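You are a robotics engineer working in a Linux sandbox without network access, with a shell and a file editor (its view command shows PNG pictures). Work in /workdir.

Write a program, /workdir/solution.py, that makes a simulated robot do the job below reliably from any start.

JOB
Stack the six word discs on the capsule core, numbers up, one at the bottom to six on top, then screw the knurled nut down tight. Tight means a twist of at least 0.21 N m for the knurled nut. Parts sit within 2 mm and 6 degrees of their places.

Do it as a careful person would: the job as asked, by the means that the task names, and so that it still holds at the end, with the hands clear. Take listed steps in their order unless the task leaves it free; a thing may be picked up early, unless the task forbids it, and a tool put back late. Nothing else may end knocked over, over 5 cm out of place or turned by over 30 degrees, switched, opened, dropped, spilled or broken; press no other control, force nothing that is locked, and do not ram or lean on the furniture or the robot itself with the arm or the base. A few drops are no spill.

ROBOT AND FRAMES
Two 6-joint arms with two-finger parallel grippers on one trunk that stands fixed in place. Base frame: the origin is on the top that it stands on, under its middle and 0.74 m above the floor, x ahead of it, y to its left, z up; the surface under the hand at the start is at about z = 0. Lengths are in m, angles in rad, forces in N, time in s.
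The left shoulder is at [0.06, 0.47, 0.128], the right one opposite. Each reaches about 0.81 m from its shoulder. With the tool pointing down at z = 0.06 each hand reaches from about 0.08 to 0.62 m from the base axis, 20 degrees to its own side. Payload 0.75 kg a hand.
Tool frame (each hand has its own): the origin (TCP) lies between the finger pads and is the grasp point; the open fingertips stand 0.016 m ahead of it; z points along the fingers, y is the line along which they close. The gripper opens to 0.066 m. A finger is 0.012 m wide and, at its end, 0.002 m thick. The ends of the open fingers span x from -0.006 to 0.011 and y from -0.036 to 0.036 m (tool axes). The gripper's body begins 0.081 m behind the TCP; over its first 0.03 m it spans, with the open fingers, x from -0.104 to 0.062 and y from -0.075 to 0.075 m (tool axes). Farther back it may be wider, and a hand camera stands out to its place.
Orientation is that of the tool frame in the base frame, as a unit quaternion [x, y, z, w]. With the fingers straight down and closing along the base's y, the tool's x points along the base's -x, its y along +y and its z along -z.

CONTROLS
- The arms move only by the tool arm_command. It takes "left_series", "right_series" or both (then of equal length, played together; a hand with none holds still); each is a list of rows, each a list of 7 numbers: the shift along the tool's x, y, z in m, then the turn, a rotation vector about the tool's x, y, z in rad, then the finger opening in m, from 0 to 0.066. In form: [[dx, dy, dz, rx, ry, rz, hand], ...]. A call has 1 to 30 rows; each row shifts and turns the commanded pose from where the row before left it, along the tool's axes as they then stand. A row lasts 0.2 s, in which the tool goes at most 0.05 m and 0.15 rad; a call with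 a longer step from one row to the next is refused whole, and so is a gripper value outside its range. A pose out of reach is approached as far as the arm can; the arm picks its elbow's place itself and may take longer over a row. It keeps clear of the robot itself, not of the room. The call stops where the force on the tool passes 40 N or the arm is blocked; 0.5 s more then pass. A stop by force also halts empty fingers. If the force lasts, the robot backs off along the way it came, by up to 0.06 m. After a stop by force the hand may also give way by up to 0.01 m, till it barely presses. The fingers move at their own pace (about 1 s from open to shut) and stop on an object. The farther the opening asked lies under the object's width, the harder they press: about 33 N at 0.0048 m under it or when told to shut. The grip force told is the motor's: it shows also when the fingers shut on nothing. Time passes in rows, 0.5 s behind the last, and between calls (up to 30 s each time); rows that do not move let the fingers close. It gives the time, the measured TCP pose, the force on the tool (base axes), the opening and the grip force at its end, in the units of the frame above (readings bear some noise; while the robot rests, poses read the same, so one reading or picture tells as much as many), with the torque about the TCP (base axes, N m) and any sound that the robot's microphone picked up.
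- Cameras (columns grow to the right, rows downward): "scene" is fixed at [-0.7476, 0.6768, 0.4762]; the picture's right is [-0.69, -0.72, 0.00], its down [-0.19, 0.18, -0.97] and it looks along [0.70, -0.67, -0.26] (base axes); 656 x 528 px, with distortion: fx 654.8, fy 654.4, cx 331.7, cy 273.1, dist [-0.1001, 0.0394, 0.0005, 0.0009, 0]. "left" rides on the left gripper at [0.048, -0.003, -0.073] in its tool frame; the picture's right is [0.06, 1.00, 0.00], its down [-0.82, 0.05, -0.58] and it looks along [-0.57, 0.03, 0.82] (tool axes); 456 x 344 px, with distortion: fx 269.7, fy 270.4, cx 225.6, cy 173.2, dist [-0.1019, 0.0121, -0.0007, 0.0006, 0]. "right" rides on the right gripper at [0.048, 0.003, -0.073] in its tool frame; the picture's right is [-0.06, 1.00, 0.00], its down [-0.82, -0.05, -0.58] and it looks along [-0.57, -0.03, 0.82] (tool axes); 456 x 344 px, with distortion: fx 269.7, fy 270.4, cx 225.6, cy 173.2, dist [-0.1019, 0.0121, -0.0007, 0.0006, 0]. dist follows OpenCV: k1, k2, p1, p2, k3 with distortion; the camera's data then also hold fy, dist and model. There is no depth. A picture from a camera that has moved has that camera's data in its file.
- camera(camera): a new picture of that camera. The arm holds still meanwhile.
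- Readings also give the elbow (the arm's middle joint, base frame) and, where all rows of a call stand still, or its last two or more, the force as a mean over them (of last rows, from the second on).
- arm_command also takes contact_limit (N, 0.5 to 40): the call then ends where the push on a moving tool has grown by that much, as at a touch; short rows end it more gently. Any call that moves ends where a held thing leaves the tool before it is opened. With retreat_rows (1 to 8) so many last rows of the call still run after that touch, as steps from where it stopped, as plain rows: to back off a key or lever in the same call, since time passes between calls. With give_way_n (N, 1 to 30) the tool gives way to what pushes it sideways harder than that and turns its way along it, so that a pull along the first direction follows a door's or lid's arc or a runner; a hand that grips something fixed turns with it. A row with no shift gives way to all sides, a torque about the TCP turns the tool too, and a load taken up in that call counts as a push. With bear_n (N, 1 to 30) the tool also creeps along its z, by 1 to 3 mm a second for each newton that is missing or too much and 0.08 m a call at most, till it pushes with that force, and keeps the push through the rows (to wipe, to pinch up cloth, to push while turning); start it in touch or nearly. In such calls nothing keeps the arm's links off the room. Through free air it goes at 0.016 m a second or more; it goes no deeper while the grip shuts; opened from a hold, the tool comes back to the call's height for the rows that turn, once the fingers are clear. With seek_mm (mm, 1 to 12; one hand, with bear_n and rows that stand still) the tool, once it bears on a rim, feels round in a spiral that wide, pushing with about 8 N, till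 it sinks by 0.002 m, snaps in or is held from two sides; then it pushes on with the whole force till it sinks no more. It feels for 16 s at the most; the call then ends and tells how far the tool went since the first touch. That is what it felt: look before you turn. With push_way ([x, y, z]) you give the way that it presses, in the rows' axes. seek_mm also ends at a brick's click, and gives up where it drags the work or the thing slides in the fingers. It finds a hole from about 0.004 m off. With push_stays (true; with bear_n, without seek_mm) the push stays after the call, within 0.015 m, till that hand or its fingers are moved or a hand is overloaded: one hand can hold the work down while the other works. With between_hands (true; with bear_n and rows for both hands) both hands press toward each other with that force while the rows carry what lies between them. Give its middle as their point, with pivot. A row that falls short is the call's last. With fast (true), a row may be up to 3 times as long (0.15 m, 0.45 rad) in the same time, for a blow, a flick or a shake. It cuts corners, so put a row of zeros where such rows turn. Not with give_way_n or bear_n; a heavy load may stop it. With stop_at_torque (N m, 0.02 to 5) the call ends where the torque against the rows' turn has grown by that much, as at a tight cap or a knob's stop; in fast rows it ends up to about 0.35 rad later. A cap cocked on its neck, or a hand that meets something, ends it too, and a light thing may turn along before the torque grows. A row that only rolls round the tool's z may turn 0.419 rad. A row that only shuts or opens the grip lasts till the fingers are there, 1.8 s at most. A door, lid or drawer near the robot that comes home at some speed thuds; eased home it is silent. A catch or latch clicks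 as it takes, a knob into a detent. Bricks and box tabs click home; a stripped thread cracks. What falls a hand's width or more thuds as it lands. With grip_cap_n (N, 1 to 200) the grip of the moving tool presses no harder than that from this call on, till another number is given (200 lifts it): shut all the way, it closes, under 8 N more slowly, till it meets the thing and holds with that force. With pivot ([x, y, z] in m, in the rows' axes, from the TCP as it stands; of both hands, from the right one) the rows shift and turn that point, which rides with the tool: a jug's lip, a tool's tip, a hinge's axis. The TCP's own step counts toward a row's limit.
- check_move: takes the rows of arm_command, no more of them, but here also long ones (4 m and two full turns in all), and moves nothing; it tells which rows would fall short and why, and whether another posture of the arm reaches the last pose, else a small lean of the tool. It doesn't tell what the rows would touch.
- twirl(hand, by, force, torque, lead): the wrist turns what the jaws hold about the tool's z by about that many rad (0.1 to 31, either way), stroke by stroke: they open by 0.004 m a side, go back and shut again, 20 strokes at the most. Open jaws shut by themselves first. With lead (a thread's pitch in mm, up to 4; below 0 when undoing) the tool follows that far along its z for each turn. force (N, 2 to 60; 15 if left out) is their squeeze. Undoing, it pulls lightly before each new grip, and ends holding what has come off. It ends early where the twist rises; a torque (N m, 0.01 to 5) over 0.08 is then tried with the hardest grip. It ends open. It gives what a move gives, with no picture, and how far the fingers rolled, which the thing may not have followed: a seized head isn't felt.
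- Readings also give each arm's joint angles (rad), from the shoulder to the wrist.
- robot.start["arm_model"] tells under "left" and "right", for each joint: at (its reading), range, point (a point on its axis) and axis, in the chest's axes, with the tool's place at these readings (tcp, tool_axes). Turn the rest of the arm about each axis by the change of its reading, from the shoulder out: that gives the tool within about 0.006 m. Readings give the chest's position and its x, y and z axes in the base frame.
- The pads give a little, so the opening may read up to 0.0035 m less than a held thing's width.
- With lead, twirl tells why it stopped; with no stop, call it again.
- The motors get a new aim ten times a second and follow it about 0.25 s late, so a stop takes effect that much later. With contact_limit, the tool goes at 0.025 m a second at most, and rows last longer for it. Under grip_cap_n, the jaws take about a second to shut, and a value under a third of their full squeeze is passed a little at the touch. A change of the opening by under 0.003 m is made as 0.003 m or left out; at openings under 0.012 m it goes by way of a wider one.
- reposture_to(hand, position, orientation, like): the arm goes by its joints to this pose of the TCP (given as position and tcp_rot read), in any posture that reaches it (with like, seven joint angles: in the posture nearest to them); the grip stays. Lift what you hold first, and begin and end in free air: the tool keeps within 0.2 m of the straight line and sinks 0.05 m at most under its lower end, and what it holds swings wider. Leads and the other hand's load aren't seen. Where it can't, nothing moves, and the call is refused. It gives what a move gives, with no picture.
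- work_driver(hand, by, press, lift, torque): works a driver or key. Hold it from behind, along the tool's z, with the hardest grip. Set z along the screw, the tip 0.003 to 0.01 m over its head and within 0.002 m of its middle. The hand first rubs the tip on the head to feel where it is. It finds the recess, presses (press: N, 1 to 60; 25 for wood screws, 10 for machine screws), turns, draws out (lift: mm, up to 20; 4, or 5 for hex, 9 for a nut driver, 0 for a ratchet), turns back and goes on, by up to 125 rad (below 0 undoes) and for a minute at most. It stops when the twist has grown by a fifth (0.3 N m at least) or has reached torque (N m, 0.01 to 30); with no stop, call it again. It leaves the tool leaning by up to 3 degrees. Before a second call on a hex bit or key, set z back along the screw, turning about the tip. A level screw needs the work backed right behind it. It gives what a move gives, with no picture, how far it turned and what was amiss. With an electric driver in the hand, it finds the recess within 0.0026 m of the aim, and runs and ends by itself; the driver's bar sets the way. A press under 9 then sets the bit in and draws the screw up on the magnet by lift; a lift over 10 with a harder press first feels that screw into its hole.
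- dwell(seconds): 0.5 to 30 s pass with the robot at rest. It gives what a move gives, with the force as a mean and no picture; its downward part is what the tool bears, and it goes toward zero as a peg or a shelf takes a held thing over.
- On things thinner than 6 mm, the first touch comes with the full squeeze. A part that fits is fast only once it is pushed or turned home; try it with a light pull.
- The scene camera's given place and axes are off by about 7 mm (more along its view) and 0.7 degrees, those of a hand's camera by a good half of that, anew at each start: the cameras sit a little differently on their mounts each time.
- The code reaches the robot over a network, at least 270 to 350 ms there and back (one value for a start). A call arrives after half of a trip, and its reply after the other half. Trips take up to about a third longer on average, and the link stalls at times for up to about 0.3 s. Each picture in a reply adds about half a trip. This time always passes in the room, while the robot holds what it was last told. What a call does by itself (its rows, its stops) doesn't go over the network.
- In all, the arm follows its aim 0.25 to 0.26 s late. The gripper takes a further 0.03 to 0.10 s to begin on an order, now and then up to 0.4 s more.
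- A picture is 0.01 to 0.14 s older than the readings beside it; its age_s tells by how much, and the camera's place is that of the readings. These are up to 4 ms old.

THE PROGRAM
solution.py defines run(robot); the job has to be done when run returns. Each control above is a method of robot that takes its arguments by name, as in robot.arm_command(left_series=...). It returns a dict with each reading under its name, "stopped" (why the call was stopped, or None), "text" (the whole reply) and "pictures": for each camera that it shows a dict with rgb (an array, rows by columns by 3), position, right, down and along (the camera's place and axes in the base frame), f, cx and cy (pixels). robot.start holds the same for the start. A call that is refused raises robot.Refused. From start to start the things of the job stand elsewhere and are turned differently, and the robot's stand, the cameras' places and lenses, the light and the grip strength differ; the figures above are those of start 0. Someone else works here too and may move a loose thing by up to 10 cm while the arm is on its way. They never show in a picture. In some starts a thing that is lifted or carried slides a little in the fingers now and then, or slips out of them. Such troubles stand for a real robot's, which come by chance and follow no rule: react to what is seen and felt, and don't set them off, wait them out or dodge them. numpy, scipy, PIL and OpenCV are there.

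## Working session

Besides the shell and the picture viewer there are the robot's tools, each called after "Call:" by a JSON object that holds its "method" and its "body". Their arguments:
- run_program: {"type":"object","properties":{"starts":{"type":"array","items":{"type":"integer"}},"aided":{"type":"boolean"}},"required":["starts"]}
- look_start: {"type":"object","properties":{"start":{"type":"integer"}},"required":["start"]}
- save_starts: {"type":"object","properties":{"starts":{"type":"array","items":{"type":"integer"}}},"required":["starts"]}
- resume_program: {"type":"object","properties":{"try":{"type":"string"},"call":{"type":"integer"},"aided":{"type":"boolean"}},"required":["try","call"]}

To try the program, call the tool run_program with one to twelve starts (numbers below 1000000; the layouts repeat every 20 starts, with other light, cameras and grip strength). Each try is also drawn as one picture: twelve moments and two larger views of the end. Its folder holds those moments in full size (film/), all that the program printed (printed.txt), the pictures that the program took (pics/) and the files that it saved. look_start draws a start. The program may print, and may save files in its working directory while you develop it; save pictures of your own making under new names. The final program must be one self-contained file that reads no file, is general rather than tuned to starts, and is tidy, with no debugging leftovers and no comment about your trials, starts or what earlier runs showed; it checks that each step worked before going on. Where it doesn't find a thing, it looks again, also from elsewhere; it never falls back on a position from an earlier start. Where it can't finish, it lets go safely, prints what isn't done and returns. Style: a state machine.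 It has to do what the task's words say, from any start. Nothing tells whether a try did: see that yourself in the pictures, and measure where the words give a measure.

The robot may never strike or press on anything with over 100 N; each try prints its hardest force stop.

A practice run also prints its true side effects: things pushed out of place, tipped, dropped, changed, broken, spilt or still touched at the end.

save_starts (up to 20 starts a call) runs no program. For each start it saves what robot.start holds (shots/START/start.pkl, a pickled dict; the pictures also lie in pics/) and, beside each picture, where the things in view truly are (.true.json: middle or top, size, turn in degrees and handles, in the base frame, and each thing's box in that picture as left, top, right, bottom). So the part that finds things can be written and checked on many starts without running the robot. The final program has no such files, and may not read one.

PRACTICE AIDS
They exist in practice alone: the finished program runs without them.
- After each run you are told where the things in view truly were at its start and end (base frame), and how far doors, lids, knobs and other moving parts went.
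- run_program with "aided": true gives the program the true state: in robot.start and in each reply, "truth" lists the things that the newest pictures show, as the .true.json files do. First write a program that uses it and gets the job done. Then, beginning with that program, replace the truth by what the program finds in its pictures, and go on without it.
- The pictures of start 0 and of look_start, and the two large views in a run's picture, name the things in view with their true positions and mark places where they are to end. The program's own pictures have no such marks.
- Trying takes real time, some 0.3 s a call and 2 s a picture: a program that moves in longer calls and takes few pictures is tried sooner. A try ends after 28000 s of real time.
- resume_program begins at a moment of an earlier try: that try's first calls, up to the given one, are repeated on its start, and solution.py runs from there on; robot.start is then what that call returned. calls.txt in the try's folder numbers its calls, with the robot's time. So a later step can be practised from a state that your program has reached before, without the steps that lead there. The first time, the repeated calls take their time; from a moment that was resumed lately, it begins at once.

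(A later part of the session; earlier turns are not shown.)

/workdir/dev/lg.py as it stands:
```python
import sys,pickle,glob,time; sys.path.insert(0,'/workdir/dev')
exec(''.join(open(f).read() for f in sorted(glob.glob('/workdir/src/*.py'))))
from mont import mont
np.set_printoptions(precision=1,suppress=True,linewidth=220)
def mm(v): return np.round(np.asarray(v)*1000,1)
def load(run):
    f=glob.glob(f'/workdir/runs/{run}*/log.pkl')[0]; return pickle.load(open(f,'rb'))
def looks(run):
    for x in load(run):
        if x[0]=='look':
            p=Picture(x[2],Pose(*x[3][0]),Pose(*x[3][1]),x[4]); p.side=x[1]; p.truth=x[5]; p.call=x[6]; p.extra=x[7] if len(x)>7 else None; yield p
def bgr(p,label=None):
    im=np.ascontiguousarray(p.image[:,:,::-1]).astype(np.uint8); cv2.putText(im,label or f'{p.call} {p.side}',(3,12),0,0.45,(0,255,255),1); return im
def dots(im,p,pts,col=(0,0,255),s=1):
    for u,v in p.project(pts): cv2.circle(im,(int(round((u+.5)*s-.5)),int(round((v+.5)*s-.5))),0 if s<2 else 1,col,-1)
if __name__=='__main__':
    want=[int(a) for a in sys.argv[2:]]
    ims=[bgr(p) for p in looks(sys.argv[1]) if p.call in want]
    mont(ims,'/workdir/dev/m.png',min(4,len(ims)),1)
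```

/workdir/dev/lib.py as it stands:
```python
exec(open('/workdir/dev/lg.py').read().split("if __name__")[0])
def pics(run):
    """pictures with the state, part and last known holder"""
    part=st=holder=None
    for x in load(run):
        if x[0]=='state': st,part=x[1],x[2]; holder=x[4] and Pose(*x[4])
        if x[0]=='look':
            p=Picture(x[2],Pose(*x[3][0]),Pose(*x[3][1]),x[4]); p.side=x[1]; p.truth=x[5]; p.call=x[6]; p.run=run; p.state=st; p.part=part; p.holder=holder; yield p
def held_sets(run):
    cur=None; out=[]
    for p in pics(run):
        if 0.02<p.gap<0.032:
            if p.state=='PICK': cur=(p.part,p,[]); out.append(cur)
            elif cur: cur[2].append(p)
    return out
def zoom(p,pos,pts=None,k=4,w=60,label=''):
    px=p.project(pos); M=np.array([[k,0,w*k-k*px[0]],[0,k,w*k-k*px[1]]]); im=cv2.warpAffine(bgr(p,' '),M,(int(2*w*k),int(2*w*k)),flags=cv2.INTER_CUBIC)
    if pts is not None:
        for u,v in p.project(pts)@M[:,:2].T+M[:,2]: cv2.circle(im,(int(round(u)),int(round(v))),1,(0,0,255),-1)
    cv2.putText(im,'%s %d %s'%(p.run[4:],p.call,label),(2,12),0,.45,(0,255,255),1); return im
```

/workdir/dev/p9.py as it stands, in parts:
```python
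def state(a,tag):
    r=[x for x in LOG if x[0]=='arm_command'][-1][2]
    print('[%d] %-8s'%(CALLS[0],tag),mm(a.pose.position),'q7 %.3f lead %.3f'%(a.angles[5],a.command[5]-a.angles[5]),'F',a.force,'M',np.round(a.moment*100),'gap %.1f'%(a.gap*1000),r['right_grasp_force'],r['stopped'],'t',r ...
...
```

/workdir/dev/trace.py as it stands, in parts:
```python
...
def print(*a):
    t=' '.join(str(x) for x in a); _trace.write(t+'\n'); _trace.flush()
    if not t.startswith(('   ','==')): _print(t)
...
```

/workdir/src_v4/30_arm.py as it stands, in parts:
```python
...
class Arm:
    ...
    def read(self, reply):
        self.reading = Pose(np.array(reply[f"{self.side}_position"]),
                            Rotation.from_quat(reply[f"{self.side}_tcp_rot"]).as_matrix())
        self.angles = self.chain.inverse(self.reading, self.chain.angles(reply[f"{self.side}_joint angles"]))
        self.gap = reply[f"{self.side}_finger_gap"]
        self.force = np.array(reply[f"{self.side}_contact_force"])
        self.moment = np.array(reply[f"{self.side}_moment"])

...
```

```bash
cd /workdir && grep -n "note\|^==\|^PICK\|target\|recogn" runs/052_start61/trace.txt | awk -F: '$1>0' | sed -n '/part 3/,$p' | cut -c1-190 | head -110
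```

```text
146:== FIND_PART part 3 [99] t 138.3 cpu 12
149:   [101] note 7[ 273 -134   22] 2[468 -82   0] 5[492 -93  -9]
152:   [103] note 7[ 273 -131   24]
153:   [103] arm left lean 0.00 target [229.2 237.4  19.9]
154:== PICK part 3 [103] t 143.2 cpu 14
156:   [105] note 3[232 237  19] 5[211 116  16] 4[292 226  20]
157:   [105] recognised [232.3 236.6  19.1] ax [-0.1  0.2] overturned False
159:   [107] target s0.88 v1.00 [231.9 237.3  19.5] ax [-0.6  0. ] tool [ 1.3 -2.2 21.2] ax [ 0.3 -0.4]
162:   [114] target s0.94 v1.00 [231.8 237.4  19.4] ax [-0.7  0.2] tool [2.  0.6 9.8] ax [ 0.8 -1.4]
166:== CARRY part 3 [116] t 162.5 cpu 15
170:== RECOVER part 3 [119] t 170.3 cpu 15
174:== INSPECT part 3 [122] t 175.7 cpu 15
177:   [124] note 7[ 272 -145   12] 3[445 -69  21]
179:== FIND_PART part 3 [124] t 178.7 cpu 16
181:   [126] note 5[209 116  16] 6[279 165  18]
183:   [128] note 3[263  68  -3] 7[ 271 -132   24]
185:   [130] note 6[281 158  15] 4[292 219  16] 5[210 109  15] 3[265  60   1]
187:   [132] note 6[280 162  15] 4[291 223  16] 5[209 113  15] 3[264  64   1]
190:   [134] note 7[ 271 -147   10]
191:   [134] arm left lean 0.04 target [264.   64.    1.1]
192:== PICK part 3 [134] t 198.1 cpu 19
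194:   [136] note 3[264  70   3]
195:   [136] recognised [263.5  70.1   3.1] ax [-0. -0.] overturned False
198:PICK, disc 3: it does not show under the fingers
199:== RECOVER part 3 [138] t 206.2 cpu 20
203:== INSPECT part 3 [141] t 212.4 cpu 20
206:   [143] note 7[ 272 -138   19]
208:== FIND_PART part 3 [143] t 215.0 cpu 21
210:   [145] note 5[211 117  21] 6[280 164  20]
212:   [147] note 3[265  69  -3] 7[ 272 -124   31]
213:   [147] arm left lean 0.04 target [264.8  68.7  -2.9]
214:== PICK part 3 [147] t 221.3 cpu 22
216:   [149] note 3[264  70   3]
217:   [149] recognised [264.   70.5   3.2] ax [-0. -0.] overturned False
220:PICK, disc 3: it does not show under the fingers
221:== RECOVER part 3 [151] t 229.2 cpu 23
225:== INSPECT part 3 [154] t 235.8 cpu 23
228:   [156] note 7[ 272 -142   15] 3[471 -83  -3]
230:== FIND_PART part 3 [156] t 238.4 cpu 23
232:   [158] note 5[210 116  16] 6[280 165  20]
234:   [160] note 3[264  70  -3] 7[ 272 -136   18]
235:   [160] arm left lean 0.04 target [263.9  70.1  -3.3]
236:== PICK part 3 [160] t 245.1 cpu 25
238:   [162] note 3[264  71   4]
239:   [162] recognised [264.   71.1   4. ] ax [-0. -0.] overturned False
242:PICK, disc 3: it does not show under the fingers
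243:== RECOVER part 3 [164] t 252.9 cpu 25
247:== INSPECT part 3 [167] t 259.6 cpu 25
250:   [169] note 7[ 272 -137   24] 3[460 -75   2]
252:== FIND_PART part 3 [169] t 262.6 cpu 26
257:   [172] note 5[215 127  15] 3[269  72   6]
258:   [172] arm right lean 0.00 target [459.8 -74.6   1.9]
259:== PICK part 3 [172] t 272.9 cpu 27
261:   [174] note 
262:PICK, disc 3: it does not show where it was seen before
263:== RECOVER part 3 [174] t 278.1 cpu 28
267:== INSPECT part 3 [177] t 283.7 cpu 28
271:   [179] note 3[270  72   6]
273:== FIND_PART part 3 [179] t 287.1 cpu 29
276:   [181] note 3[269  75   3]
277:   [181] arm right lean 0.04 target [270.   72.3   5.6]
278:== PICK part 3 [181] t 290.0 cpu 30
280:   [183] note 6[285 166  16] 3[263  68  11]
281:   [183] recognised [263.2  68.1  11. ] ax [ 0.  -0.2] overturned False
284:   [185] target s0.83 v1.00 [263.6  68.7   9.6] ax [-3.  -7.9] tool [ 0.2  3.1 21.2] ax [ 6.5 -2.9]
287:   [188] target s0.88 v1.00 [263.8  68.8   8.7] ax [ -3.9 -13.7] tool [ 4.1  0.6 15.1] ax [10.2 -5.4]
291:PICK, disc 3: the fingers shut to 2 mm
292:== RECOVER part 3 [189] t 304.9 cpu 31
296:== INSPECT part 3 [192] t 312.3 cpu 31
299:   [194] note 3[254  78  -1]
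301:== FIND_PART part 3 [194] t 315.5 cpu 31
304:   [197] note 5[198 123  16] 6[270 172  18]
306:   [199] note 7[ 271 -131   27]
309:   [202] note 5[210 130  15] 6[284 176  15] 4[299 236  15]
311:   [204] note 5[213 132  15] 6[288 177  15] 3[260  75 -15]
312:   [204] arm right lean 0.04 target [260.2  75.3 -14.7]
313:== PICK part 3 [204] t 339.2 cpu 34
315:   [206] note 6[277 171  21] 3[246  68  -8]
316:   [206] recognised [246.3  67.5  -7.7] ax [ 0.  -0.1] overturned False
319:PICK, disc 3: it does not show under the fingers
320:== RECOVER part 3 [208] t 348.6 cpu 35
324:== INSPECT part 3 [211] t 355.0 cpu 35
327:   [213] note 5[211 123  25] 3[254  75  -3]
329:== FIND_PART part 3 [213] t 358.0 cpu 36
330:   [213] arm right lean 0.04 target [253.8  74.9  -3. ]
331:== PICK part 3 [213] t 358.0 cpu 36
333:   [215] note 6[284 205 -11]
334:PICK, disc 3: it does not show where it was seen before
335:== RECOVER part 3 [215] t 362.6 cpu 36
339:== INSPECT part 3 [218] t 368.2 cpu 36
342:   [220] note 3[253  88  -9]
344:== FIND_PART part 3 [220] t 371.1 cpu 37
347:   [223] note 5[200 125  21] 6[270 172  20]
349:   [225] note 
352:   [228] note 5[208 132  15] 6[283 177  15] 4[298 238  14]
354:   [230] note 6[285 180  15] 5[210 135  15] 3[254  78 -16]
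355:   [230] arm right lean 0.04 target [253.7  77.6 -15.7]
356:== PICK part 3 [230] t 394.5 cpu 40
358:   [232] note 6[282 205 -10] 3[245  65  13]
359:   [232] recognised [245.2  65.4  13.3] ax [0. 0.] overturned False
362:PICK, disc 3: it does not show under the fingers
363:== RECOVER part 3 [234] t 403.4 cpu 40
367:== INSPECT part 3 [237] t 409.4 cpu 40
370:   [239] note 3[253  79   0]
372:== FIND_PART part 3 [239] t 412.0 cpu 41
373:   [239] arm right lean 0.04 target [253.2  79.3   0.3]
374:== PICK part 3 [239] t 412.0 cpu 41
376:   [241] note 6[276 170  22] 3[243  69  -4]
377:   [241] recognised [243.   69.4  -3.9] ax [-0. -0.] overturned False
380:PICK, disc 3: it does not show under the fingers
```

```bash
cd /workdir && cat > dev/z3.py <<'EOF'
import glob,re,sys
import numpy as np
for f in sorted(sum((glob.glob(f'/workdir/runs/{a}*/trace.txt') for a in sys.argv[1:]),[])):
    L=open(f).read().split('\n'); on=False; out=[]; R=[]; a0=None; g=None
    for l in L:
        if l.startswith('== TIGHTEN'): on=True
        if not on: continue
        m=re.search(r'nut \[[^]]*\] y(-?\d+).*core \[[^]]*\] y(-?\d+)',l)
        if m:
            a=int(m[1])-int(m[2]); a0=a if a0 is None else a0
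            if len(R)>2:
                r=np.array(R); out.append('(%d|%d)'%(np.convolve(r,np.ones(2)/2,'valid').max(),np.convolve(r,np.ones(4)/4,'valid').max()))
            R=[]; out.append('%d'%((a0-a+180)%360-180))
        m=re.search(r'roll q7.*M \[\s*(\S+)\s+(\S+)\s+(\S+?)\.?\]',l)
        if m: R.append(float(m[3]))
        m=re.search(r'grip 0 gap \S+ force (\S+)',l)
        if m: g=m[1]
    print(f.split('/')[-2],g,' '.join(out))
EOF
python dev/z3.py 052 01 02 03 | grep '(' 
```

```text
034_start101 32.7 0 (39|30) 16 (31|29) 18
052_start60 22.3 0 (28|27) 13 (36|29) 13
052_start65 33.2 0 (32|31) 7 (34|31) 10 (33|31) 12 (35|34) 13
052_start66 31.1 0 (33|32) 15 (35|27) 16
052_start67 32.6 0 (6|5) 45 -7 -63 -115 -169 139 -139 (35|32) -124 (38|34) -122
052_start68 33.4 0 (7|6) 44 -7 -62 -115 -167 141 -143 (34|32) -128 (35|28) -127
052_start69 31.8 0 (35|29) 16 (35|31) 17
052_start72 22.9 0 (13|10) 2 6 (26|25) 12 (27|25) 16 (20|19) 17 (27|27) 20 20 19 (25|24) 21 (25|24) 23 (25|24) 24 (25|23) 25 25 25 (25|24) 27 (30|27) 28 (29|27) 29 (27|26) 29
052_start73 22.2 0 (7|6) 46 -5 -58 -118 -176 130 23 (31|29) 38 (28|25) 40 (24|22) 42 (30|30) 45
052_start75 32.1 0 (35|34) 12 (36|31) 15
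052_start78 33.3 0 (8|7) 45 -7 -65 -121 -174 136 173 (30|30) -175 (35|31) -171
```

```bash
cd /workdir && python - <<'EOF'
exec(open('/workdir/dev/lib.py').read())
for run in ('052_start72','052_start65','052_start73'):
  print(run)
  for p in pics(run):
    if p.state in('TIGHTEN','RUN_DOWN') and p.truth:
        T={t['name']:t for t in p.truth}
        n=T.get('knurled nut'); c=T.get('capsule core')
        if n and c: print(p.call,p.state[:3],n['centre'],n['yaw'],c['centre'][2],c['yaw'],[ (t['centre'][2],t['yaw']) for t in sorted(p.truth,key=lambda t:t['centre'][2]) if t['name']=='word disc'])
print(n,c)
EOF
```

```text
052_start72
376 RUN [0.285, -0.1, 0.053] -83.0 0.028 -91.0 [(0.023, -95.0), (0.026, -115.0), (0.029, -106.0), (0.032, -132.0), (0.035, -79.0), (0.038, -138.0)]
383 RUN [0.285, -0.1, 0.052] -22.0 0.028 -92.0 [(0.023, -96.0), (0.026, -116.0), (0.029, -107.0), (0.032, -133.0), (0.035, -80.0), (0.038, -139.0)]
391 RUN [0.285, -0.1, 0.051] 33.0 0.028 -91.0 [(0.023, -95.0), (0.026, -115.0), (0.029, -106.0), (0.032, -132.0), (0.035, -78.0), (0.038, -138.0)]
405 RUN [0.285, -0.1, 0.05] 85.0 0.028 -92.0 [(0.023, -96.0), (0.026, -116.0), (0.029, -107.0), (0.032, -133.0), (0.035, -79.0), (0.038, -139.0)]
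410 RUN [0.285, -0.1, 0.049] 136.0 0.028 -92.0 [(0.024, -96.0), (0.026, -116.0), (0.029, -107.0), (0.032, -133.0), (0.035, -80.0), (0.038, -140.0)]
415 RUN [0.285, -0.1, 0.048] -171.0 0.028 -90.0 [(0.024, -94.0), (0.026, -115.0), (0.029, -106.0), (0.032, -132.0), (0.035, -78.0), (0.038, -138.0)]
420 RUN [0.285, -0.1, 0.047] -114.0 0.028 -91.0 [(0.024, -96.0), (0.026, -116.0), (0.029, -107.0), (0.032, -133.0), (0.035, -80.0), (0.038, -140.0)]
427 TIG [0.285, -0.1, 0.047] -180.0 0.028 -90.0 [(0.024, -95.0), (0.026, -115.0), (0.029, -106.0), (0.032, -132.0), (0.035, -78.0), (0.038, -139.0)]
444 RUN [0.285, -0.1, 0.047] 176.0 0.028 -92.0 [(0.024, -97.0), (0.026, -117.0), (0.029, -108.0), (0.032, -134.0), (0.035, -81.0), (0.038, -141.0)]
457 TIG [0.285, -0.1, 0.047] 176.0 0.028 -88.0 [(0.024, -92.0), (0.026, -113.0), (0.029, -104.0), (0.032, -130.0), (0.035, -76.0), (0.038, -137.0)]
492 TIG [0.285, -0.1, 0.047] 166.0 0.028 -92.0 [(0.024, -97.0), (0.026, -117.0), (0.029, -108.0), (0.032, -134.0), (0.035, -81.0), (0.038, -142.0)]
518 TIG [0.285, -0.1, 0.047] 163.0 0.028 -91.0 [(0.024, -96.0), (0.026, -116.0), (0.029, -108.0), (0.032, -134.0), (0.035, -81.0), (0.038, -141.0)]
538 TIG [0.285, -0.1, 0.047] 161.0 0.028 -92.0 [(0.024, -97.0), (0.026, -117.0), (0.029, -109.0), (0.032, -135.0), (0.035, -82.0), (0.038, -142.0)]
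565 RUN [0.285, -0.1, 0.047] 159.0 0.028 -91.0 [(0.024, -96.0), (0.026, -116.0), (0.029, -108.0), (0.032, -134.0), (0.035, -81.0), (0.038, -142.0)]
573 TIG [0.285, -0.1, 0.047] 163.0 0.028 -88.0 [(0.024, -92.0), (0.026, -113.0), (0.029, -104.0), (0.032, -130.0), (0.035, -77.0), (0.038, -138.0)]
593 TIG [0.285, -0.1, 0.047] 158.0 0.028 -91.0 [(0.024, -96.0), (0.026, -116.0), (0.029, -108.0), (0.032, -134.0), (0.035, -81.0), (0.038, -142.0)]
614 TIG [0.285, -0.1, 0.047] 155.0 0.028 -92.0 [(0.024, -97.0), (0.026, -117.0), (0.029, -109.0), (0.032, -135.0), (0.035, -82.0), (0.038, -143.0)]
636 TIG [0.285, -0.1, 0.047] 154.0 0.028 -92.0 [(0.024, -96.0), (0.026, -116.0), (0.029, -108.0), (0.032, -135.0), (0.035, -82.0), (0.038, -142.0)]
662 RUN [0.285, -0.1, 0.047] 153.0 0.028 -92.0 [(0.024, -97.0), (0.026, -117.0), (0.029, -109.0), (0.032, -135.0), (0.035, -82.0), (0.038, -143.0)]
671 TIG [0.285, -0.1, 0.047] 157.0 0.028 -88.0 [(0.024, -93.0), (0.026, -112.0), (0.029, -104.0), (0.032, -131.0), (0.035, -78.0), (0.038, -139.0)]
696 TIG [0.285, -0.1, 0.047] 151.0 0.028 -92.0 [(0.024, -97.0), (0.026, -117.0), (0.029, -109.0), (0.032, -136.0), (0.035, -83.0), (0.038, -143.0)]
718 TIG [0.285, -0.1, 0.047] 150.0 0.028 -92.0 [(0.024, -97.0), (0.026, -117.0), (0.029, -109.0), (0.032, -135.0), (0.035, -83.0), (0.038, -143.0)]
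739 TIG [0.285, -0.1, 0.047] 149.0 0.028 -92.0 [(0.024, -97.0), (0.026, -117.0), (0.029, -109.0), (0.032, -136.0), (0.035, -83.0), (0.038, -144.0)]
052_start65
483 RUN [0.285, -0.15, 0.053] -22.0 0.028 -90.0 [(0.023, -44.0), (0.026, -61.0), (0.029, -101.0), (0.032, 167.0), (0.035, -57.0), (0.038, -73.0)]
490 RUN [0.285, -0.15, 0.052] 37.0 0.028 -92.0 [(0.023, -46.0), (0.026, -63.0), (0.029, -104.0), (0.032, 165.0), (0.035, -59.0), (0.038, -76.0)]
497 RUN [0.285, -0.15, 0.051] 96.0 0.028 -91.0 [(0.023, -45.0), (0.026, -62.0), (0.029, -103.0), (0.032, 166.0), (0.035, -58.0), (0.038, -74.0)]
503 RUN [0.285, -0.15, 0.05] 152.0 0.028 -90.0 [(0.023, -45.0), (0.026, -62.0), (0.029, -102.0), (0.032, 166.0), (0.035, -58.0), (0.038, -74.0)]
508 RUN [0.285, -0.15, 0.049] -155.0 0.028 -91.0 [(0.024, -46.0), (0.026, -63.0), (0.029, -103.0), (0.032, 165.0), (0.035, -59.0), (0.038, -75.0)]
513 RUN [0.285, -0.15, 0.048] -103.0 0.028 -91.0 [(0.024, -46.0), (0.026, -63.0), (0.029, -104.0), (0.032, 165.0), (0.035, -59.0), (0.038, -76.0)]
518 RUN [0.285, -0.15, 0.047] -51.0 0.028 -91.0 [(0.024, -46.0), (0.026, -63.0), (0.029, -104.0), (0.032, 165.0), (0.035, -59.0), (0.038, -75.0)]
523 TIG [0.285, -0.15, 0.047] -119.0 0.028 -88.0 [(0.024, -43.0), (0.026, -60.0), (0.029, -101.0), (0.032, 167.0), (0.035, -57.0), (0.038, -73.0)]
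553 TIG [0.285, -0.15, 0.047] -130.0 0.028 -92.0 [(0.024, -47.0), (0.026, -64.0), (0.029, -105.0), (0.032, 163.0), (0.035, -61.0), (0.038, -77.0)]
568 TIG [0.285, -0.15, 0.047] -132.0 0.028 -91.0 [(0.024, -46.0), (0.026, -63.0), (0.029, -104.0), (0.032, 164.0), (0.035, -61.0), (0.038, -77.0)]
586 TIG [0.285, -0.15, 0.047] -134.0 0.028 -91.0 [(0.024, -47.0), (0.026, -64.0), (0.029, -104.0), (0.032, 164.0), (0.035, -61.0), (0.038, -77.0)]
052_start73
360 RUN [0.285, 0.05, 0.053] 21.0 0.028 -90.0 [(0.023, -74.0), (0.026, -91.0), (0.029, -80.0), (0.032, -100.0), (0.035, -64.0), (0.038, -103.0)]
367 TIG [0.285, 0.05, 0.053] -65.0 0.028 -89.0 [(0.023, -95.0), (0.026, -112.0), (0.029, -101.0), (0.032, -128.0), (0.035, -98.0), (0.038, -152.0)]
402 RUN [0.285, 0.05, 0.053] -112.0 0.028 -90.0 [(0.023, -97.0), (0.026, -113.0), (0.029, -102.0), (0.032, -129.0), (0.035, -99.0), (0.038, -154.0)]
417 RUN [0.285, 0.05, 0.052] -63.0 0.028 -92.0 [(0.023, -98.0), (0.026, -115.0), (0.029, -103.0), (0.032, -131.0), (0.035, -101.0), (0.038, -155.0)]
425 RUN [0.285, 0.05, 0.051] -9.0 0.028 -91.0 [(0.023, -97.0), (0.026, -114.0), (0.029, -103.0), (0.032, -130.0), (0.035, -100.0), (0.038, -154.0)]
435 RUN [0.285, 0.05, 0.05] 52.0 0.028 -90.0 [(0.023, -96.0), (0.026, -116.0), (0.029, -111.0), (0.032, -141.0), (0.035, -111.0), (0.038, -171.0)]
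441 RUN [0.285, 0.05, 0.049] 109.0 0.028 -91.0 [(0.024, -97.0), (0.026, -117.0), (0.029, -113.0), (0.032, -143.0), (0.035, -113.0), (0.038, -173.0)]
446 RUN [0.285, 0.05, 0.048] 162.0 0.028 -92.0 [(0.024, -98.0), (0.026, -118.0), (0.029, -113.0), (0.032, -143.0), (0.035, -113.0), (0.038, -173.0)]
451 TIG [0.285, 0.05, 0.047] -87.0 0.028 -88.0 [(0.024, -95.0), (0.026, -114.0), (0.029, -110.0), (0.032, -140.0), (0.035, -110.0), (0.038, -170.0)]
475 TIG [0.285, 0.05, 0.047] -106.0 0.028 -92.0 [(0.024, -99.0), (0.026, -118.0), (0.029, -114.0), (0.032, -144.0), (0.035, -114.0), (0.038, -175.0)]
512 TIG [0.285, 0.05, 0.047] -106.0 0.028 -90.0 [(0.024, -97.0), (0.026, -116.0), (0.029, -112.0), (0.032, -142.0), (0.035, -113.0), (0.038, -173.0)]
557 TIG [0.285, 0.05, 0.047] -109.0 0.028 -91.0 [(0.024, -98.0), (0.026, -117.0), (0.029, -114.0), (0.032, -144.0), (0.035, -114.0), (0.038, -175.0)]
{'name': 'knurled nut', 'centre': [0.285, 0.05, 0.047], 'size': [0.028, 0.028, 0.014], 'yaw': -109.0, 'tilt': 0, 'foot_top_z': [0.04, 0.054]} {'name': 'capsule core', 'centre': [0.285, 0.05, 0.028], 'size': [0.027, 0.031, 0.04], 'yaw': -91.0, 'tilt': 0, 'foot_top_z': [0.008, 0.048]}
```

```bash
cd /workdir && cat dev/mkres.py; cat dev/p14.py; ls dev/p*.py | xargs grep -l twirl; sed -n '755,770p' runs/052_start72/calls.txt
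```

```text
# usage: mkres.py RUN CALL  -> dev/res.py with the state needed to resume
import sys,pickle,numpy as np
from scipy.spatial.transform import Rotation
run,call=sys.argv[1],int(sys.argv[2])
L=pickle.load(open(f'/workdir/runs/{run}/log.pkl','rb'))
st=L[0][1]
hold=[x for x in L if x[0]=='state' and x[3]<=call and x[4]][-1]
out=f"MODEL={st['arm_model']!r}\nHOLDER=({hold[4][0].tolist()},{hold[4][1].tolist()})\nPART={hold[2]}\nMOUNT={{}}; TILT={{}}\n"
last=st; got={}
for x in L:
    if x[0] in('arm_command','reposture_to','dwell'): last=x[2]
    if x[0]=='look' and x[-1]<=call: got[x[1]]=(x,last)
for s,(l,r) in got.items():
    (cp,ca),(tp,ta)=l[3]
    out+=f"MOUNT['{s}']=({((cp-tp)@ta).tolist()},{(ta.T@ca).tolist()})\nTILT['{s}']={(ta@Rotation.from_quat(r[s+'_tcp_rot']).as_matrix().T).tolist()}\n"
out+='''
def resumed(robot,side='right'):
    robot.start=dict(robot.start); robot.start.setdefault('arm_model',MODEL); robot.start.setdefault('chest position',[0,0,.128])
    j=Job(robot); j.arms=[Arm(robot,s) for s in('left','right')]
    for a in j.arms:
        a.mount=Pose(*map(np.array,MOUNT[a.side])); a.mounts=[a.mount.position]*3; a.tilt=proper(np.array(TILT[a.side]))
        if a.gap<0.04: a.opening=0.0
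    j.arm=j.arms[side=='right']; j.holder=Pose(*map(np.array,HOLDER)); j.part=PART
    return j
'''
open('/workdir/dev/res.py','w').write(out)
def run(robot):
    j=resumed(robot,SIDE); a=j.arm; first=j.part
    j.prepare=lambda: State.RECOVER
    fp=j.find_part
    j.find_part=lambda: fp() if j.part==first else State.FINISH
    j.run()
dev/p5.py
755 1150.3 s arm_command
756 1151.8 s arm_command
757 1153.2 s arm_command
758 1154.6 s arm_command
759 1156.1 s arm_command
760 1157.5 s arm_command
761 1159.2 s arm_command
762 1164.6 s arm_command
763 1165.0 s camera
764 1166.4 s arm_command
765 1169.8 s arm_command
```

```bash
cd /workdir && ls && cat src/10_head.py && cat src/30_arm.py
```

```text
dev
pics
runs
shots
solution.py
src
src_v1
src_v2
src_v3
src_v4
start0
"""Stack the six word discs on the capsule core, then screw the knurled nut down tight.

The hand cameras find every part by fitting its outline. Each grasp and each placement is
measured against the fingers in the same picture, so errors of the arm's readings drop out.
Lengths are in metres and angles in radians.
"""
from copy import copy
from dataclasses import dataclass
from enum import Enum, auto

import cv2
import numpy as np
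from scipy.spatial.transform import Rotation

UP = np.array([0.0, 0.0, 1.0])

# The parts. Discs go by their numbers, one to six; the leaflet gives the colour of each (hues in degrees).
NUT = 7
DISC_HUES = {1: 42.0, 2: 275.0, 3: 213.0, 4: 130.0, 5: 345.0}
GREY_DISC = 6

# The core: the heights of its seat and its tip over the table, and the radius of its shaft.
CORE_SEAT, CORE_TIP, SHAFT_RADIUS = 0.021, 0.048, 0.004

# The gripper: widest opening, fingertips ahead of the TCP, and the outline of a fingertip
# as (x, y beyond the pad's face, z) in the tool frame.
WIDE_OPEN = 0.066
FINGERTIP = 0.016
FINGER_OUTLINE = np.array([[0.0099, 0.0053, 0.008], [0.0088, 0.0001, 0.016],
                           [-0.0016, 0.0001, 0.016], [-0.0038, 0.0001, 0.0038]])

# The arms: the most rows of a call and a row's longest steps, the longest span from shoulder to wrist
# that is used, the joints' dead bands (the shoulder's for each metre of reach), the least turn worth
# asking of each, and the upward forces (N) that tell of contact, from light to firm.
MOST_ROWS, ROW_SHIFT, ROW_TURN, ROW_ROLL = 30, 0.048, 0.12, 0.4
LONGEST_STRETCH = 0.597
DEAD_BANDS = np.array([0.0062, 0.056, 0.013, 0.010, 0.009, 0.008])
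LEAST_TURNS = np.array([0.001, 0.002, 0.003, 0.005, 0.005, 0.01])
TOUCH_FORCE, BEARING_FORCE, PRESSING_FORCE = 6.0, 7.0, 14.0

# Pictures: the least detail of a printed face at two distances, and the support for a usable fit
# and for a clear one.
PRINT_DISTANCES, LEAST_PRINT = (0.1, 0.4), (0.185, 0.09)
LEAST_SUPPORT, CLEAR_SUPPORT = 0.55, 0.75

# Searching: the part of the table that is searched (x from, x to, y from, y to), the height at which
# parts are looked for, and the least x of a viewpoint that is clear of the robot, by its y.
WORK_AREA, SEARCH_LEVEL = (-0.08, 0.5, -0.56, 0.56), 0.014
VIEW_YS, NEAREST_VIEW_XS = (0.1, 0.18, 0.28, 0.36), (0.18, 0.1, 0.1, 0.18)

# Moving: where the left hand waits (the right one opposite), the height of the TCP in transit, where
# the hands meet to turn a part over and how far each keeps off before, the span from shoulder to
# wrist that leaves room for corrections, and the tool's greatest lean.
PARKING, TRANSIT_HEIGHT = np.array([0.24, 0.38, 0.22]), 0.09
MEETING, STAND_OFF = np.array([0.16, 0.0, 0.17]), 0.125
EASY_STRETCH, MOST_LEAN = 0.585, 0.5

# The most tries at one part, approaches to the core's tip in one try, and starts of the nut's thread.
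MOST_TRIES, MOST_APPROACHES, MOST_SEATINGS = 10, 8, 3

# Grasps: the opening before one, and the middle of the part's top face in the tool frame, for a
# disc on its post, a disc flat on the table and the nut. A held part looks nearer to the camera than
# it is, by this much in the left tool's frame.
PICK_OPENING = 0.048
POST_HOLD, TABLE_HOLD, NUT_HOLD = np.array([[0.0025, 0.0, 0.0095], [0.0025, 0.0, 0.012], [0.0015, 0.0, 0.005]])
HELD_OFFSET = np.array([0.0009, -0.00015, 0.0])

# Screwing: the nut's top when just set on and when seated, the TCP's height meanwhile, the wrist's
# swing to either side, the most strokes, the squeezes (N), and the twists (N m) that tell of seating,
# that count as tight, that are aimed at, and that the wrist's friction adds to a reading.
NUT_STARTED, NUT_SEATED, SCREWING_HEIGHT = 0.0606, 0.0536, 0.0605
WRIST_SWING, MOST_STROKES = 2.7, 16
LIGHT_SQUEEZE, FULL_SQUEEZE = 15, 200
SEATING_TWIST, TIGHT_TWIST, AIMED_TWIST, WRIST_FRICTION = 0.08, 0.21, 0.3, 0.05


# ---------------------------------------------------------------- geometry

def turn(vector):
    return cv2.Rodrigues(np.asarray(vector, float))[0]


def turn_vector(matrix):
    return Rotation.from_matrix(matrix).as_rotvec()


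def proper(matrix):
    """The rotation nearest to a matrix of rounded readings."""
    return Rotation.from_matrix(matrix).as_matrix()


def unit(vectors):
    return vectors / np.maximum(np.linalg.norm(vectors, axis=-1, keepdims=True), 1e-12)


def swing_onto(direction, goal):
    """The least rotation that takes one unit vector onto another."""
    axis = np.cross(direction, goal)
    return turn(unit(axis) * np.arctan2(np.linalg.norm(axis), direction @ goal))


def flat_distance(a, b):
    return float(np.hypot(a[0] - b[0], a[1] - b[1]))


def wrap(angle):
    return (angle + np.pi) % (2 * np.pi) - np.pi


def slant(axes):
    """The angle between a part's own z axis and the vertical."""
    return float(np.arccos(np.clip(axes[2, 2], -1, 1)))


def ring(radius, z=0.0, sides=48, y=0.0):
    angles = np.arange(sides) * 2 * np.pi / sides
    return np.c_[radius * np.cos(angles), y + radius * np.sin(angles), np.full(sides, z)]


def prism(radius, bottom, top, sides=48, y=0.0):
    return np.vstack([ring(radius, bottom, sides, y), ring(radius, top, sides, y)])


def box(xs, ys, zs):
    return np.array([[x, y, z] for x in xs for y in ys for z in zs])


@dataclass
class Pose:
    position: np.ndarray
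    axes: np.ndarray

    def place(self, points):
        return self.position + points @ self.axes.T

    def local(self, points):
        return (points - self.position) @ self.axes

    def carry(self, other):
        return Pose(self.place(other.position), self.axes @ other.axes)

    def relative(self, other):
        return Pose(self.local(other.position), self.axes.T @ other.axes)


def upright(position, yaw=0.0):
    return Pose(np.asarray(position, float), turn(UP * yaw))


# The holder of the core, about the core's axis on the table: plate, flange, hex collar; bolts.
HOLDER_SOLIDS = [box((-0.012, 0.012), (-0.044, 0.044), (0.0, 0.003)), prism(0.026, 0.0, 0.008),
                 prism(0.02656, 0.008, 0.0182, 6)]
BOLT_PLACE = 0.0342
HOLDER_BOLTS = [ring(0.0045, 0.006, 24, y) for y in (-BOLT_PLACE, BOLT_PLACE)]


@dataclass(frozen=True)
class Shape:
    """A round part as it shows from one side, about the middle of the face on that side."""
    radius: float
    height: float
    inner: float   # the radius of the hole, or of the flat within the bevel
    bevel: float = 0.0

    @property
    def solid(self):
        return prism(self.radius, -self.height, 0.0)


DISC = Shape(0.015, 0.003, 0.0042)
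NUT_TOP, NUT_BOTTOM = Shape(0.0138, 0.014, 0.0126, 0.0011), Shape(0.0138, 0.014, 0.0041)


def shape_of(part, overturned=False):
    return DISC if part != NUT else NUT_BOTTOM if overturned else NUT_TOP


def part_name(part):
    return "the knurled nut" if part == NUT else f"disc {part}"



# ---------------------------------------------------------------- the arms

class Trouble(Exception):
    """A step did not work; the message tells what was seen or felt."""


class Chain:
    """The kinematics of one arm, by its six driven joints."""

    def __init__(self, model, chest):
        self.driven = [k for k, axis in enumerate(model["axis"]) if any(axis)]
        self.tool = Pose(np.array(model["tcp"]) + chest, proper(np.array(model["tool_axes"]).T))
        self.signs = np.r_[np.ones(5), np.sign(model["axis"][-1] @ self.tool.axes[:, 2])]
        self.rest = self.angles(model["at"])
        self.points = np.array(model["point"])[self.driven] + chest
        self.axes = unit(np.array(model["axis"])[self.driven]) * self.signs[:, None]
        self.lowest, self.highest = np.sort(np.array(model["range"])[self.driven].T * self.signs, axis=0)
        self.shoulder = self.points[1]
        self.wrist = self.tool.local(self.points[4])

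    def angles(self, readings):
        """The driven joints' angles; the last one counts about the tool's z."""
        return np.array(readings)[self.driven] * self.signs

    def room(self, angles):
        """How far the joint nearest to its limit is from it."""
        return float(np.minimum(angles - self.lowest, self.highest - angles).min())

    def forward(self, angles):
        """The tool's pose, and how it moves and turns with each joint."""
        link, axes, points = Pose(np.zeros(3), np.eye(3)), [], []
        for axis, point, angle in zip(self.axes, self.points, angles - self.rest):
            axes.append(link.axes @ axis)
            points.append(link.place(point))
            swing = turn(axis * angle)
            link = link.carry(Pose(point - swing @ point, swing))
        pose = link.carry(self.tool)
        return pose, np.hstack([np.cross(axes, pose.position - np.array(points)), axes]).T

    def inverse(self, pose, angles):
        for _ in range(40):
            now, slopes = self.forward(angles)
            miss = np.r_[pose.position - now.position, turn_vector(pose.axes @ now.axes.T)]
            step = np.linalg.solve(slopes.T @ slopes + 1e-7 * np.eye(6), slopes.T @ miss)
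            angles = angles + step * min(1, 0.25 / max(np.abs(step).max(), 1e-9))
            if np.abs(step).max() < 1e-6:
                break
        return angles

    def stretch(self, pose):
        return float(np.linalg.norm(pose.place(self.wrist) - self.shoulder))

    def within_reach(self, pose):
        """This pose, drawn toward the shoulder as far as the arm needs."""
        span = pose.place(self.wrist) - self.shoulder
        flat = np.hypot(span[0], span[1])
        room = np.sqrt(max(LONGEST_STRETCH ** 2 - span[2] ** 2, 0.0))
        return Pose(pose.position - span * [1, 1, 0] * max(0.0, 1 - room / flat), pose.axes)


def between(start, goal, pace, least=0):
    """Poses on the straight way from start to goal, at most a row's step apart."""
    shift, swing = goal.position - start.position, turn_vector(goal.axes @ start.axes.T)
    count = int(np.ceil(max(np.linalg.norm(shift) / pace, np.linalg.norm(swing) / ROW_TURN, least) - 1e-6))
    return [Pose(start.position + shift * share, turn(swing * share) @ start.axes)
            for share in np.linspace(0, 1, count + 1)[1:]]


class Arm:
    """One arm with its gripper and camera.

    The hand truly leans a few degrees from its readings. Its pose is given with that lean taken
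    out, as far as the pictures have told it.
    """

    def __init__(self, robot, side):
        self.robot, self.side = robot, side
        self.outward = 1 if side == "left" else -1
        self.chain = Chain(robot.start["arm_model"][side], np.array(robot.start["chest position"]))
        self.opening, self.tilt, self.mounts = WIDE_OPEN, np.eye(3), []
        self.read(robot.start)
        self.forget_command()
        self.mount = self.pose.relative(camera_pose(robot.camera(camera=side)["pictures"][side]))

    @property
    def pose(self):
        return Pose(self.reading.position, self.tilt @ self.reading.axes)

    @property
    def sideways(self):
        """Whether the wrist is bent up, as it is with the fingers level."""
        return self.angles[4] < 0

    def read(self, reply):
        self.reading = Pose(np.array(reply[f"{self.side}_position"]),
                            Rotation.from_quat(reply[f"{self.side}_tcp_rot"]).as_matrix())
        self.angles = self.chain.inverse(self.reading, self.chain.angles(reply[f"{self.side}_joint angles"]))
        self.gap = reply[f"{self.side}_finger_gap"]
        self.force = np.array(reply[f"{self.side}_contact_force"])
        self.moment = np.array(reply[f"{self.side}_moment"])

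    def forget_command(self):
        self.command, self.pushing = self.angles, np.full(6, 0.5)

    def look(self):
        data = self.robot.camera(camera=self.side)["pictures"][self.side]
        if self.opening == WIDE_OPEN and len(self.mounts) < 3:
            self.calibrate(Picture(data, self.pose.carry(self.mount), self.pose, self.gap))
        return Picture(data, self.pose.carry(self.mount), self.pose, self.gap)

    def calibrate(self, picture):
        """Learn the camera's place on the hand from a picture of the open fingers."""
        fit = fit_fingers(picture)
        if fit.support > 0.9:
            middle = FINGER_OUTLINE.mean(axis=0) * [1, 0, 1]
            self.mounts.append(self.mount.position + middle - picture.tool.local(fit.pose.place(middle)))
            self.mount = Pose(np.median(self.mounts, axis=0), self.mount.axes)

    def level(self, seen):
        """Learn the hand's lean from a thing that stands upright; gives that thing's pose anew."""
        local = self.pose.relative(seen)
        self.tilt = swing_onto(seen.axes[:, 2], UP) @ self.tilt
        return self.pose.carry(local)

    def stance(self, lean=0.0):
        """Fingers down and closing along x, leaning away from the shoulder by this much."""
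        return turn(UP * -self.outward * np.pi / 2) @ turn([0, -lean, 0]) @ np.diag([-1.0, 1.0, -1.0])

    def dead_bands(self, pose):
        bands = DEAD_BANDS.copy()
        bands[1] *= flat_distance(pose.position, self.chain.shoulder)
        return bands

    def send(self, commands, rest=0, **options):
        """Play joint commands as rows; gives the reason of a stop, or None."""
        aim, rows = self.chain.forward(self.command)[0], []
        for command in commands:
            for pose in between(aim, self.chain.forward(command)[0], ROW_SHIFT, 1):
                step = aim.relative(pose)
                rows.append([*step.position.tolist(), *turn_vector(step.axes).tolist(), self.opening])
                aim = pose
            self.pushing = np.clip(self.pushing + (command - self.command) / self.dead_bands(aim), 0, 1)
            self.command = command
        rows += [[0.0] * 6 + [self.opening]] * rest
        return self.play(rows, **options)

    def play(self, rows, **options):
        for first in range(0, len(rows), MOST_ROWS):
            reply = self.robot.arm_command(**{f"{self.side}_series": rows[first:first + MOST_ROWS]}, **options)
            self.read(reply)
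            if reply["stopped"] or "out of reach" in reply["text"]:
                self.forget_command()
                return reply["stopped"] or f"a pose is out of the {self.side} arm's reach"
        return None

    def glide(self, goals, pace, **options):
        """Go along straight lines through these poses; gives the reason of a stop, or None.

        A joint only moves once its command has crossed a dead band of friction, so the command
        is led ahead on the side toward which the joint is to move. At each corner the arm is
        given time to arrive.
        """
        angles, pushing, start, commands = self.angles, self.pushing, self.reading, []
        lead = self.command - angles + (1 - pushing) * self.dead_bands(start)
        for goal in goals:
            goal = Pose(goal.position, self.tilt.T @ goal.axes)
            for pose in between(start, goal, pace):
                wanted = self.chain.inverse(self.chain.within_reach(pose), angles)
                if self.chain.room(wanted) < min(0.02, self.chain.room(self.angles) - 0.01):
                    raise Trouble(f"the {self.side} arm cannot take a pose on its way")
                moving = np.abs(wanted - angles) > LEAST_TURNS
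                pushing = np.where(moving, wanted > angles, pushing)
                offset = lead - (1 - pushing) * self.dead_bands(pose)
                if not commands:
                    commands.append(angles + offset)
                angles = np.where(moving, wanted, angles)
                commands.append(angles + offset)
            commands += commands[-1:] * 2 * bool(between(start, goal, pace))
            start = goal
        return self.send(commands[:-1], **options)

    def go(self, *goals, pace=0.025):
        stop = self.glide(goals, pace)
        if stop:
            raise Trouble(stop)

    def bend_wrist(self, goal, bend):
        """Go by the joints to a pose, with the wrist bent down (1) or up (-1)."""
        goal = Pose(goal.position, self.tilt.T @ goal.axes)
        angles = self.chain.inverse(goal, np.r_[self.angles[:3], 0.0, bend, 0.0])
        stop = self.send(np.linspace(self.command, angles, 27)[1:])
        if stop:
            raise Trouble(stop)

    def beside_meeting(self):
        """The pose from which the hand turns sideways to meet the other, and to which it turns back."""
        return Pose(MEETING + [0, 0.2 * self.outward, 0.03], self.stance())

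    def turn_sideways(self, axes):
        """Point the fingers level toward the place where the hands meet, from its own side."""
        self.travel(self.beside_meeting())
        self.bend_wrist(Pose(MEETING + [0, STAND_OFF * self.outward, 0], axes), -1)

    def travel(self, goal):
        """Go to a pose with the fingers down, by a way that leads over all that lies on the table."""
        if self.sideways:
            self.go(Pose(self.pose.position * [1, 0, 1] + [0, STAND_OFF * self.outward, 0], self.pose.axes))
            self.bend_wrist(self.beside_meeting(), 1)
        first, last = (Pose(np.r_[pose.position[:2], max(pose.position[2], TRANSIT_HEIGHT)], pose.axes)
                       for pose in (self.pose, goal))
        unwound = Pose(first.position, first.axes @ turn(UP * (np.clip(self.angles[5], -1.5, 1.5) - self.angles[5])))
        self.go(first, unwound, last, goal)

    def rise(self):
        self.travel(Pose(self.pose.position + UP * max(0.0, TRANSIT_HEIGHT - self.pose.position[2]), self.stance()))

    def park(self):
        self.travel(Pose(PARKING * [1, self.outward, 1], self.stance()))

    def nudge(self, shift, rows=1):
        """Shift the command a little."""
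        aim = self.chain.forward(self.command)[0]
        poses = [Pose(aim.position + shift * share, aim.axes) for share in np.arange(1, rows + 1) / rows]
        stop = self.send([self.chain.inverse(self.chain.within_reach(pose), self.command) for pose in poses])
        if stop:
            raise Trouble(stop)

    def settle(self, position, across, along):
        """Correct by the readings until the TCP is this near to a place, across and in height."""
        for _ in range(8):
            miss = position - self.pose.position
            off = np.array([np.hypot(miss[0], miss[1]) / across] * 2 + [abs(miss[2]) / along])
            if off.max() < 1:
                return True
            shift = np.clip(miss, -0.004, 0.004) * (off > 0.5)
            if self.force[2] > BEARING_FORCE:
                if miss[2] < -along:
                    break
                shift[2] = max(shift[2], 0.0007 * (self.force[2] > PRESSING_FORCE))
            self.nudge(shift)
        return False

    def roll(self, angle, step=ROW_ROLL, rest=0, **options):
        """Turn the wrist alone; gives the reason of a stop, or None."""
        count = max(1, int(np.ceil(abs(angle) / step)))
        self.command = self.command + np.eye(6)[5] * angle
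        rows = [[0.0] * 5 + [angle / count, self.opening]] * count + [[0.0] * 6 + [self.opening]] * rest
        return self.play(rows, **options)

    def feel_for_hole(self):
        """Press the held part on what it rests on, and rub it about until it drops in."""
        self.send([], rest=2, bear_n=4, seek_mm=8)
        self.forget_command()

    def grip(self, opening, **options):
        self.opening = opening
        self.send([], rest=1, **options)

    def grips(self, shape):
        return self.opening == 0 and -0.0045 < self.gap - 2 * shape.radius < 0.002
```

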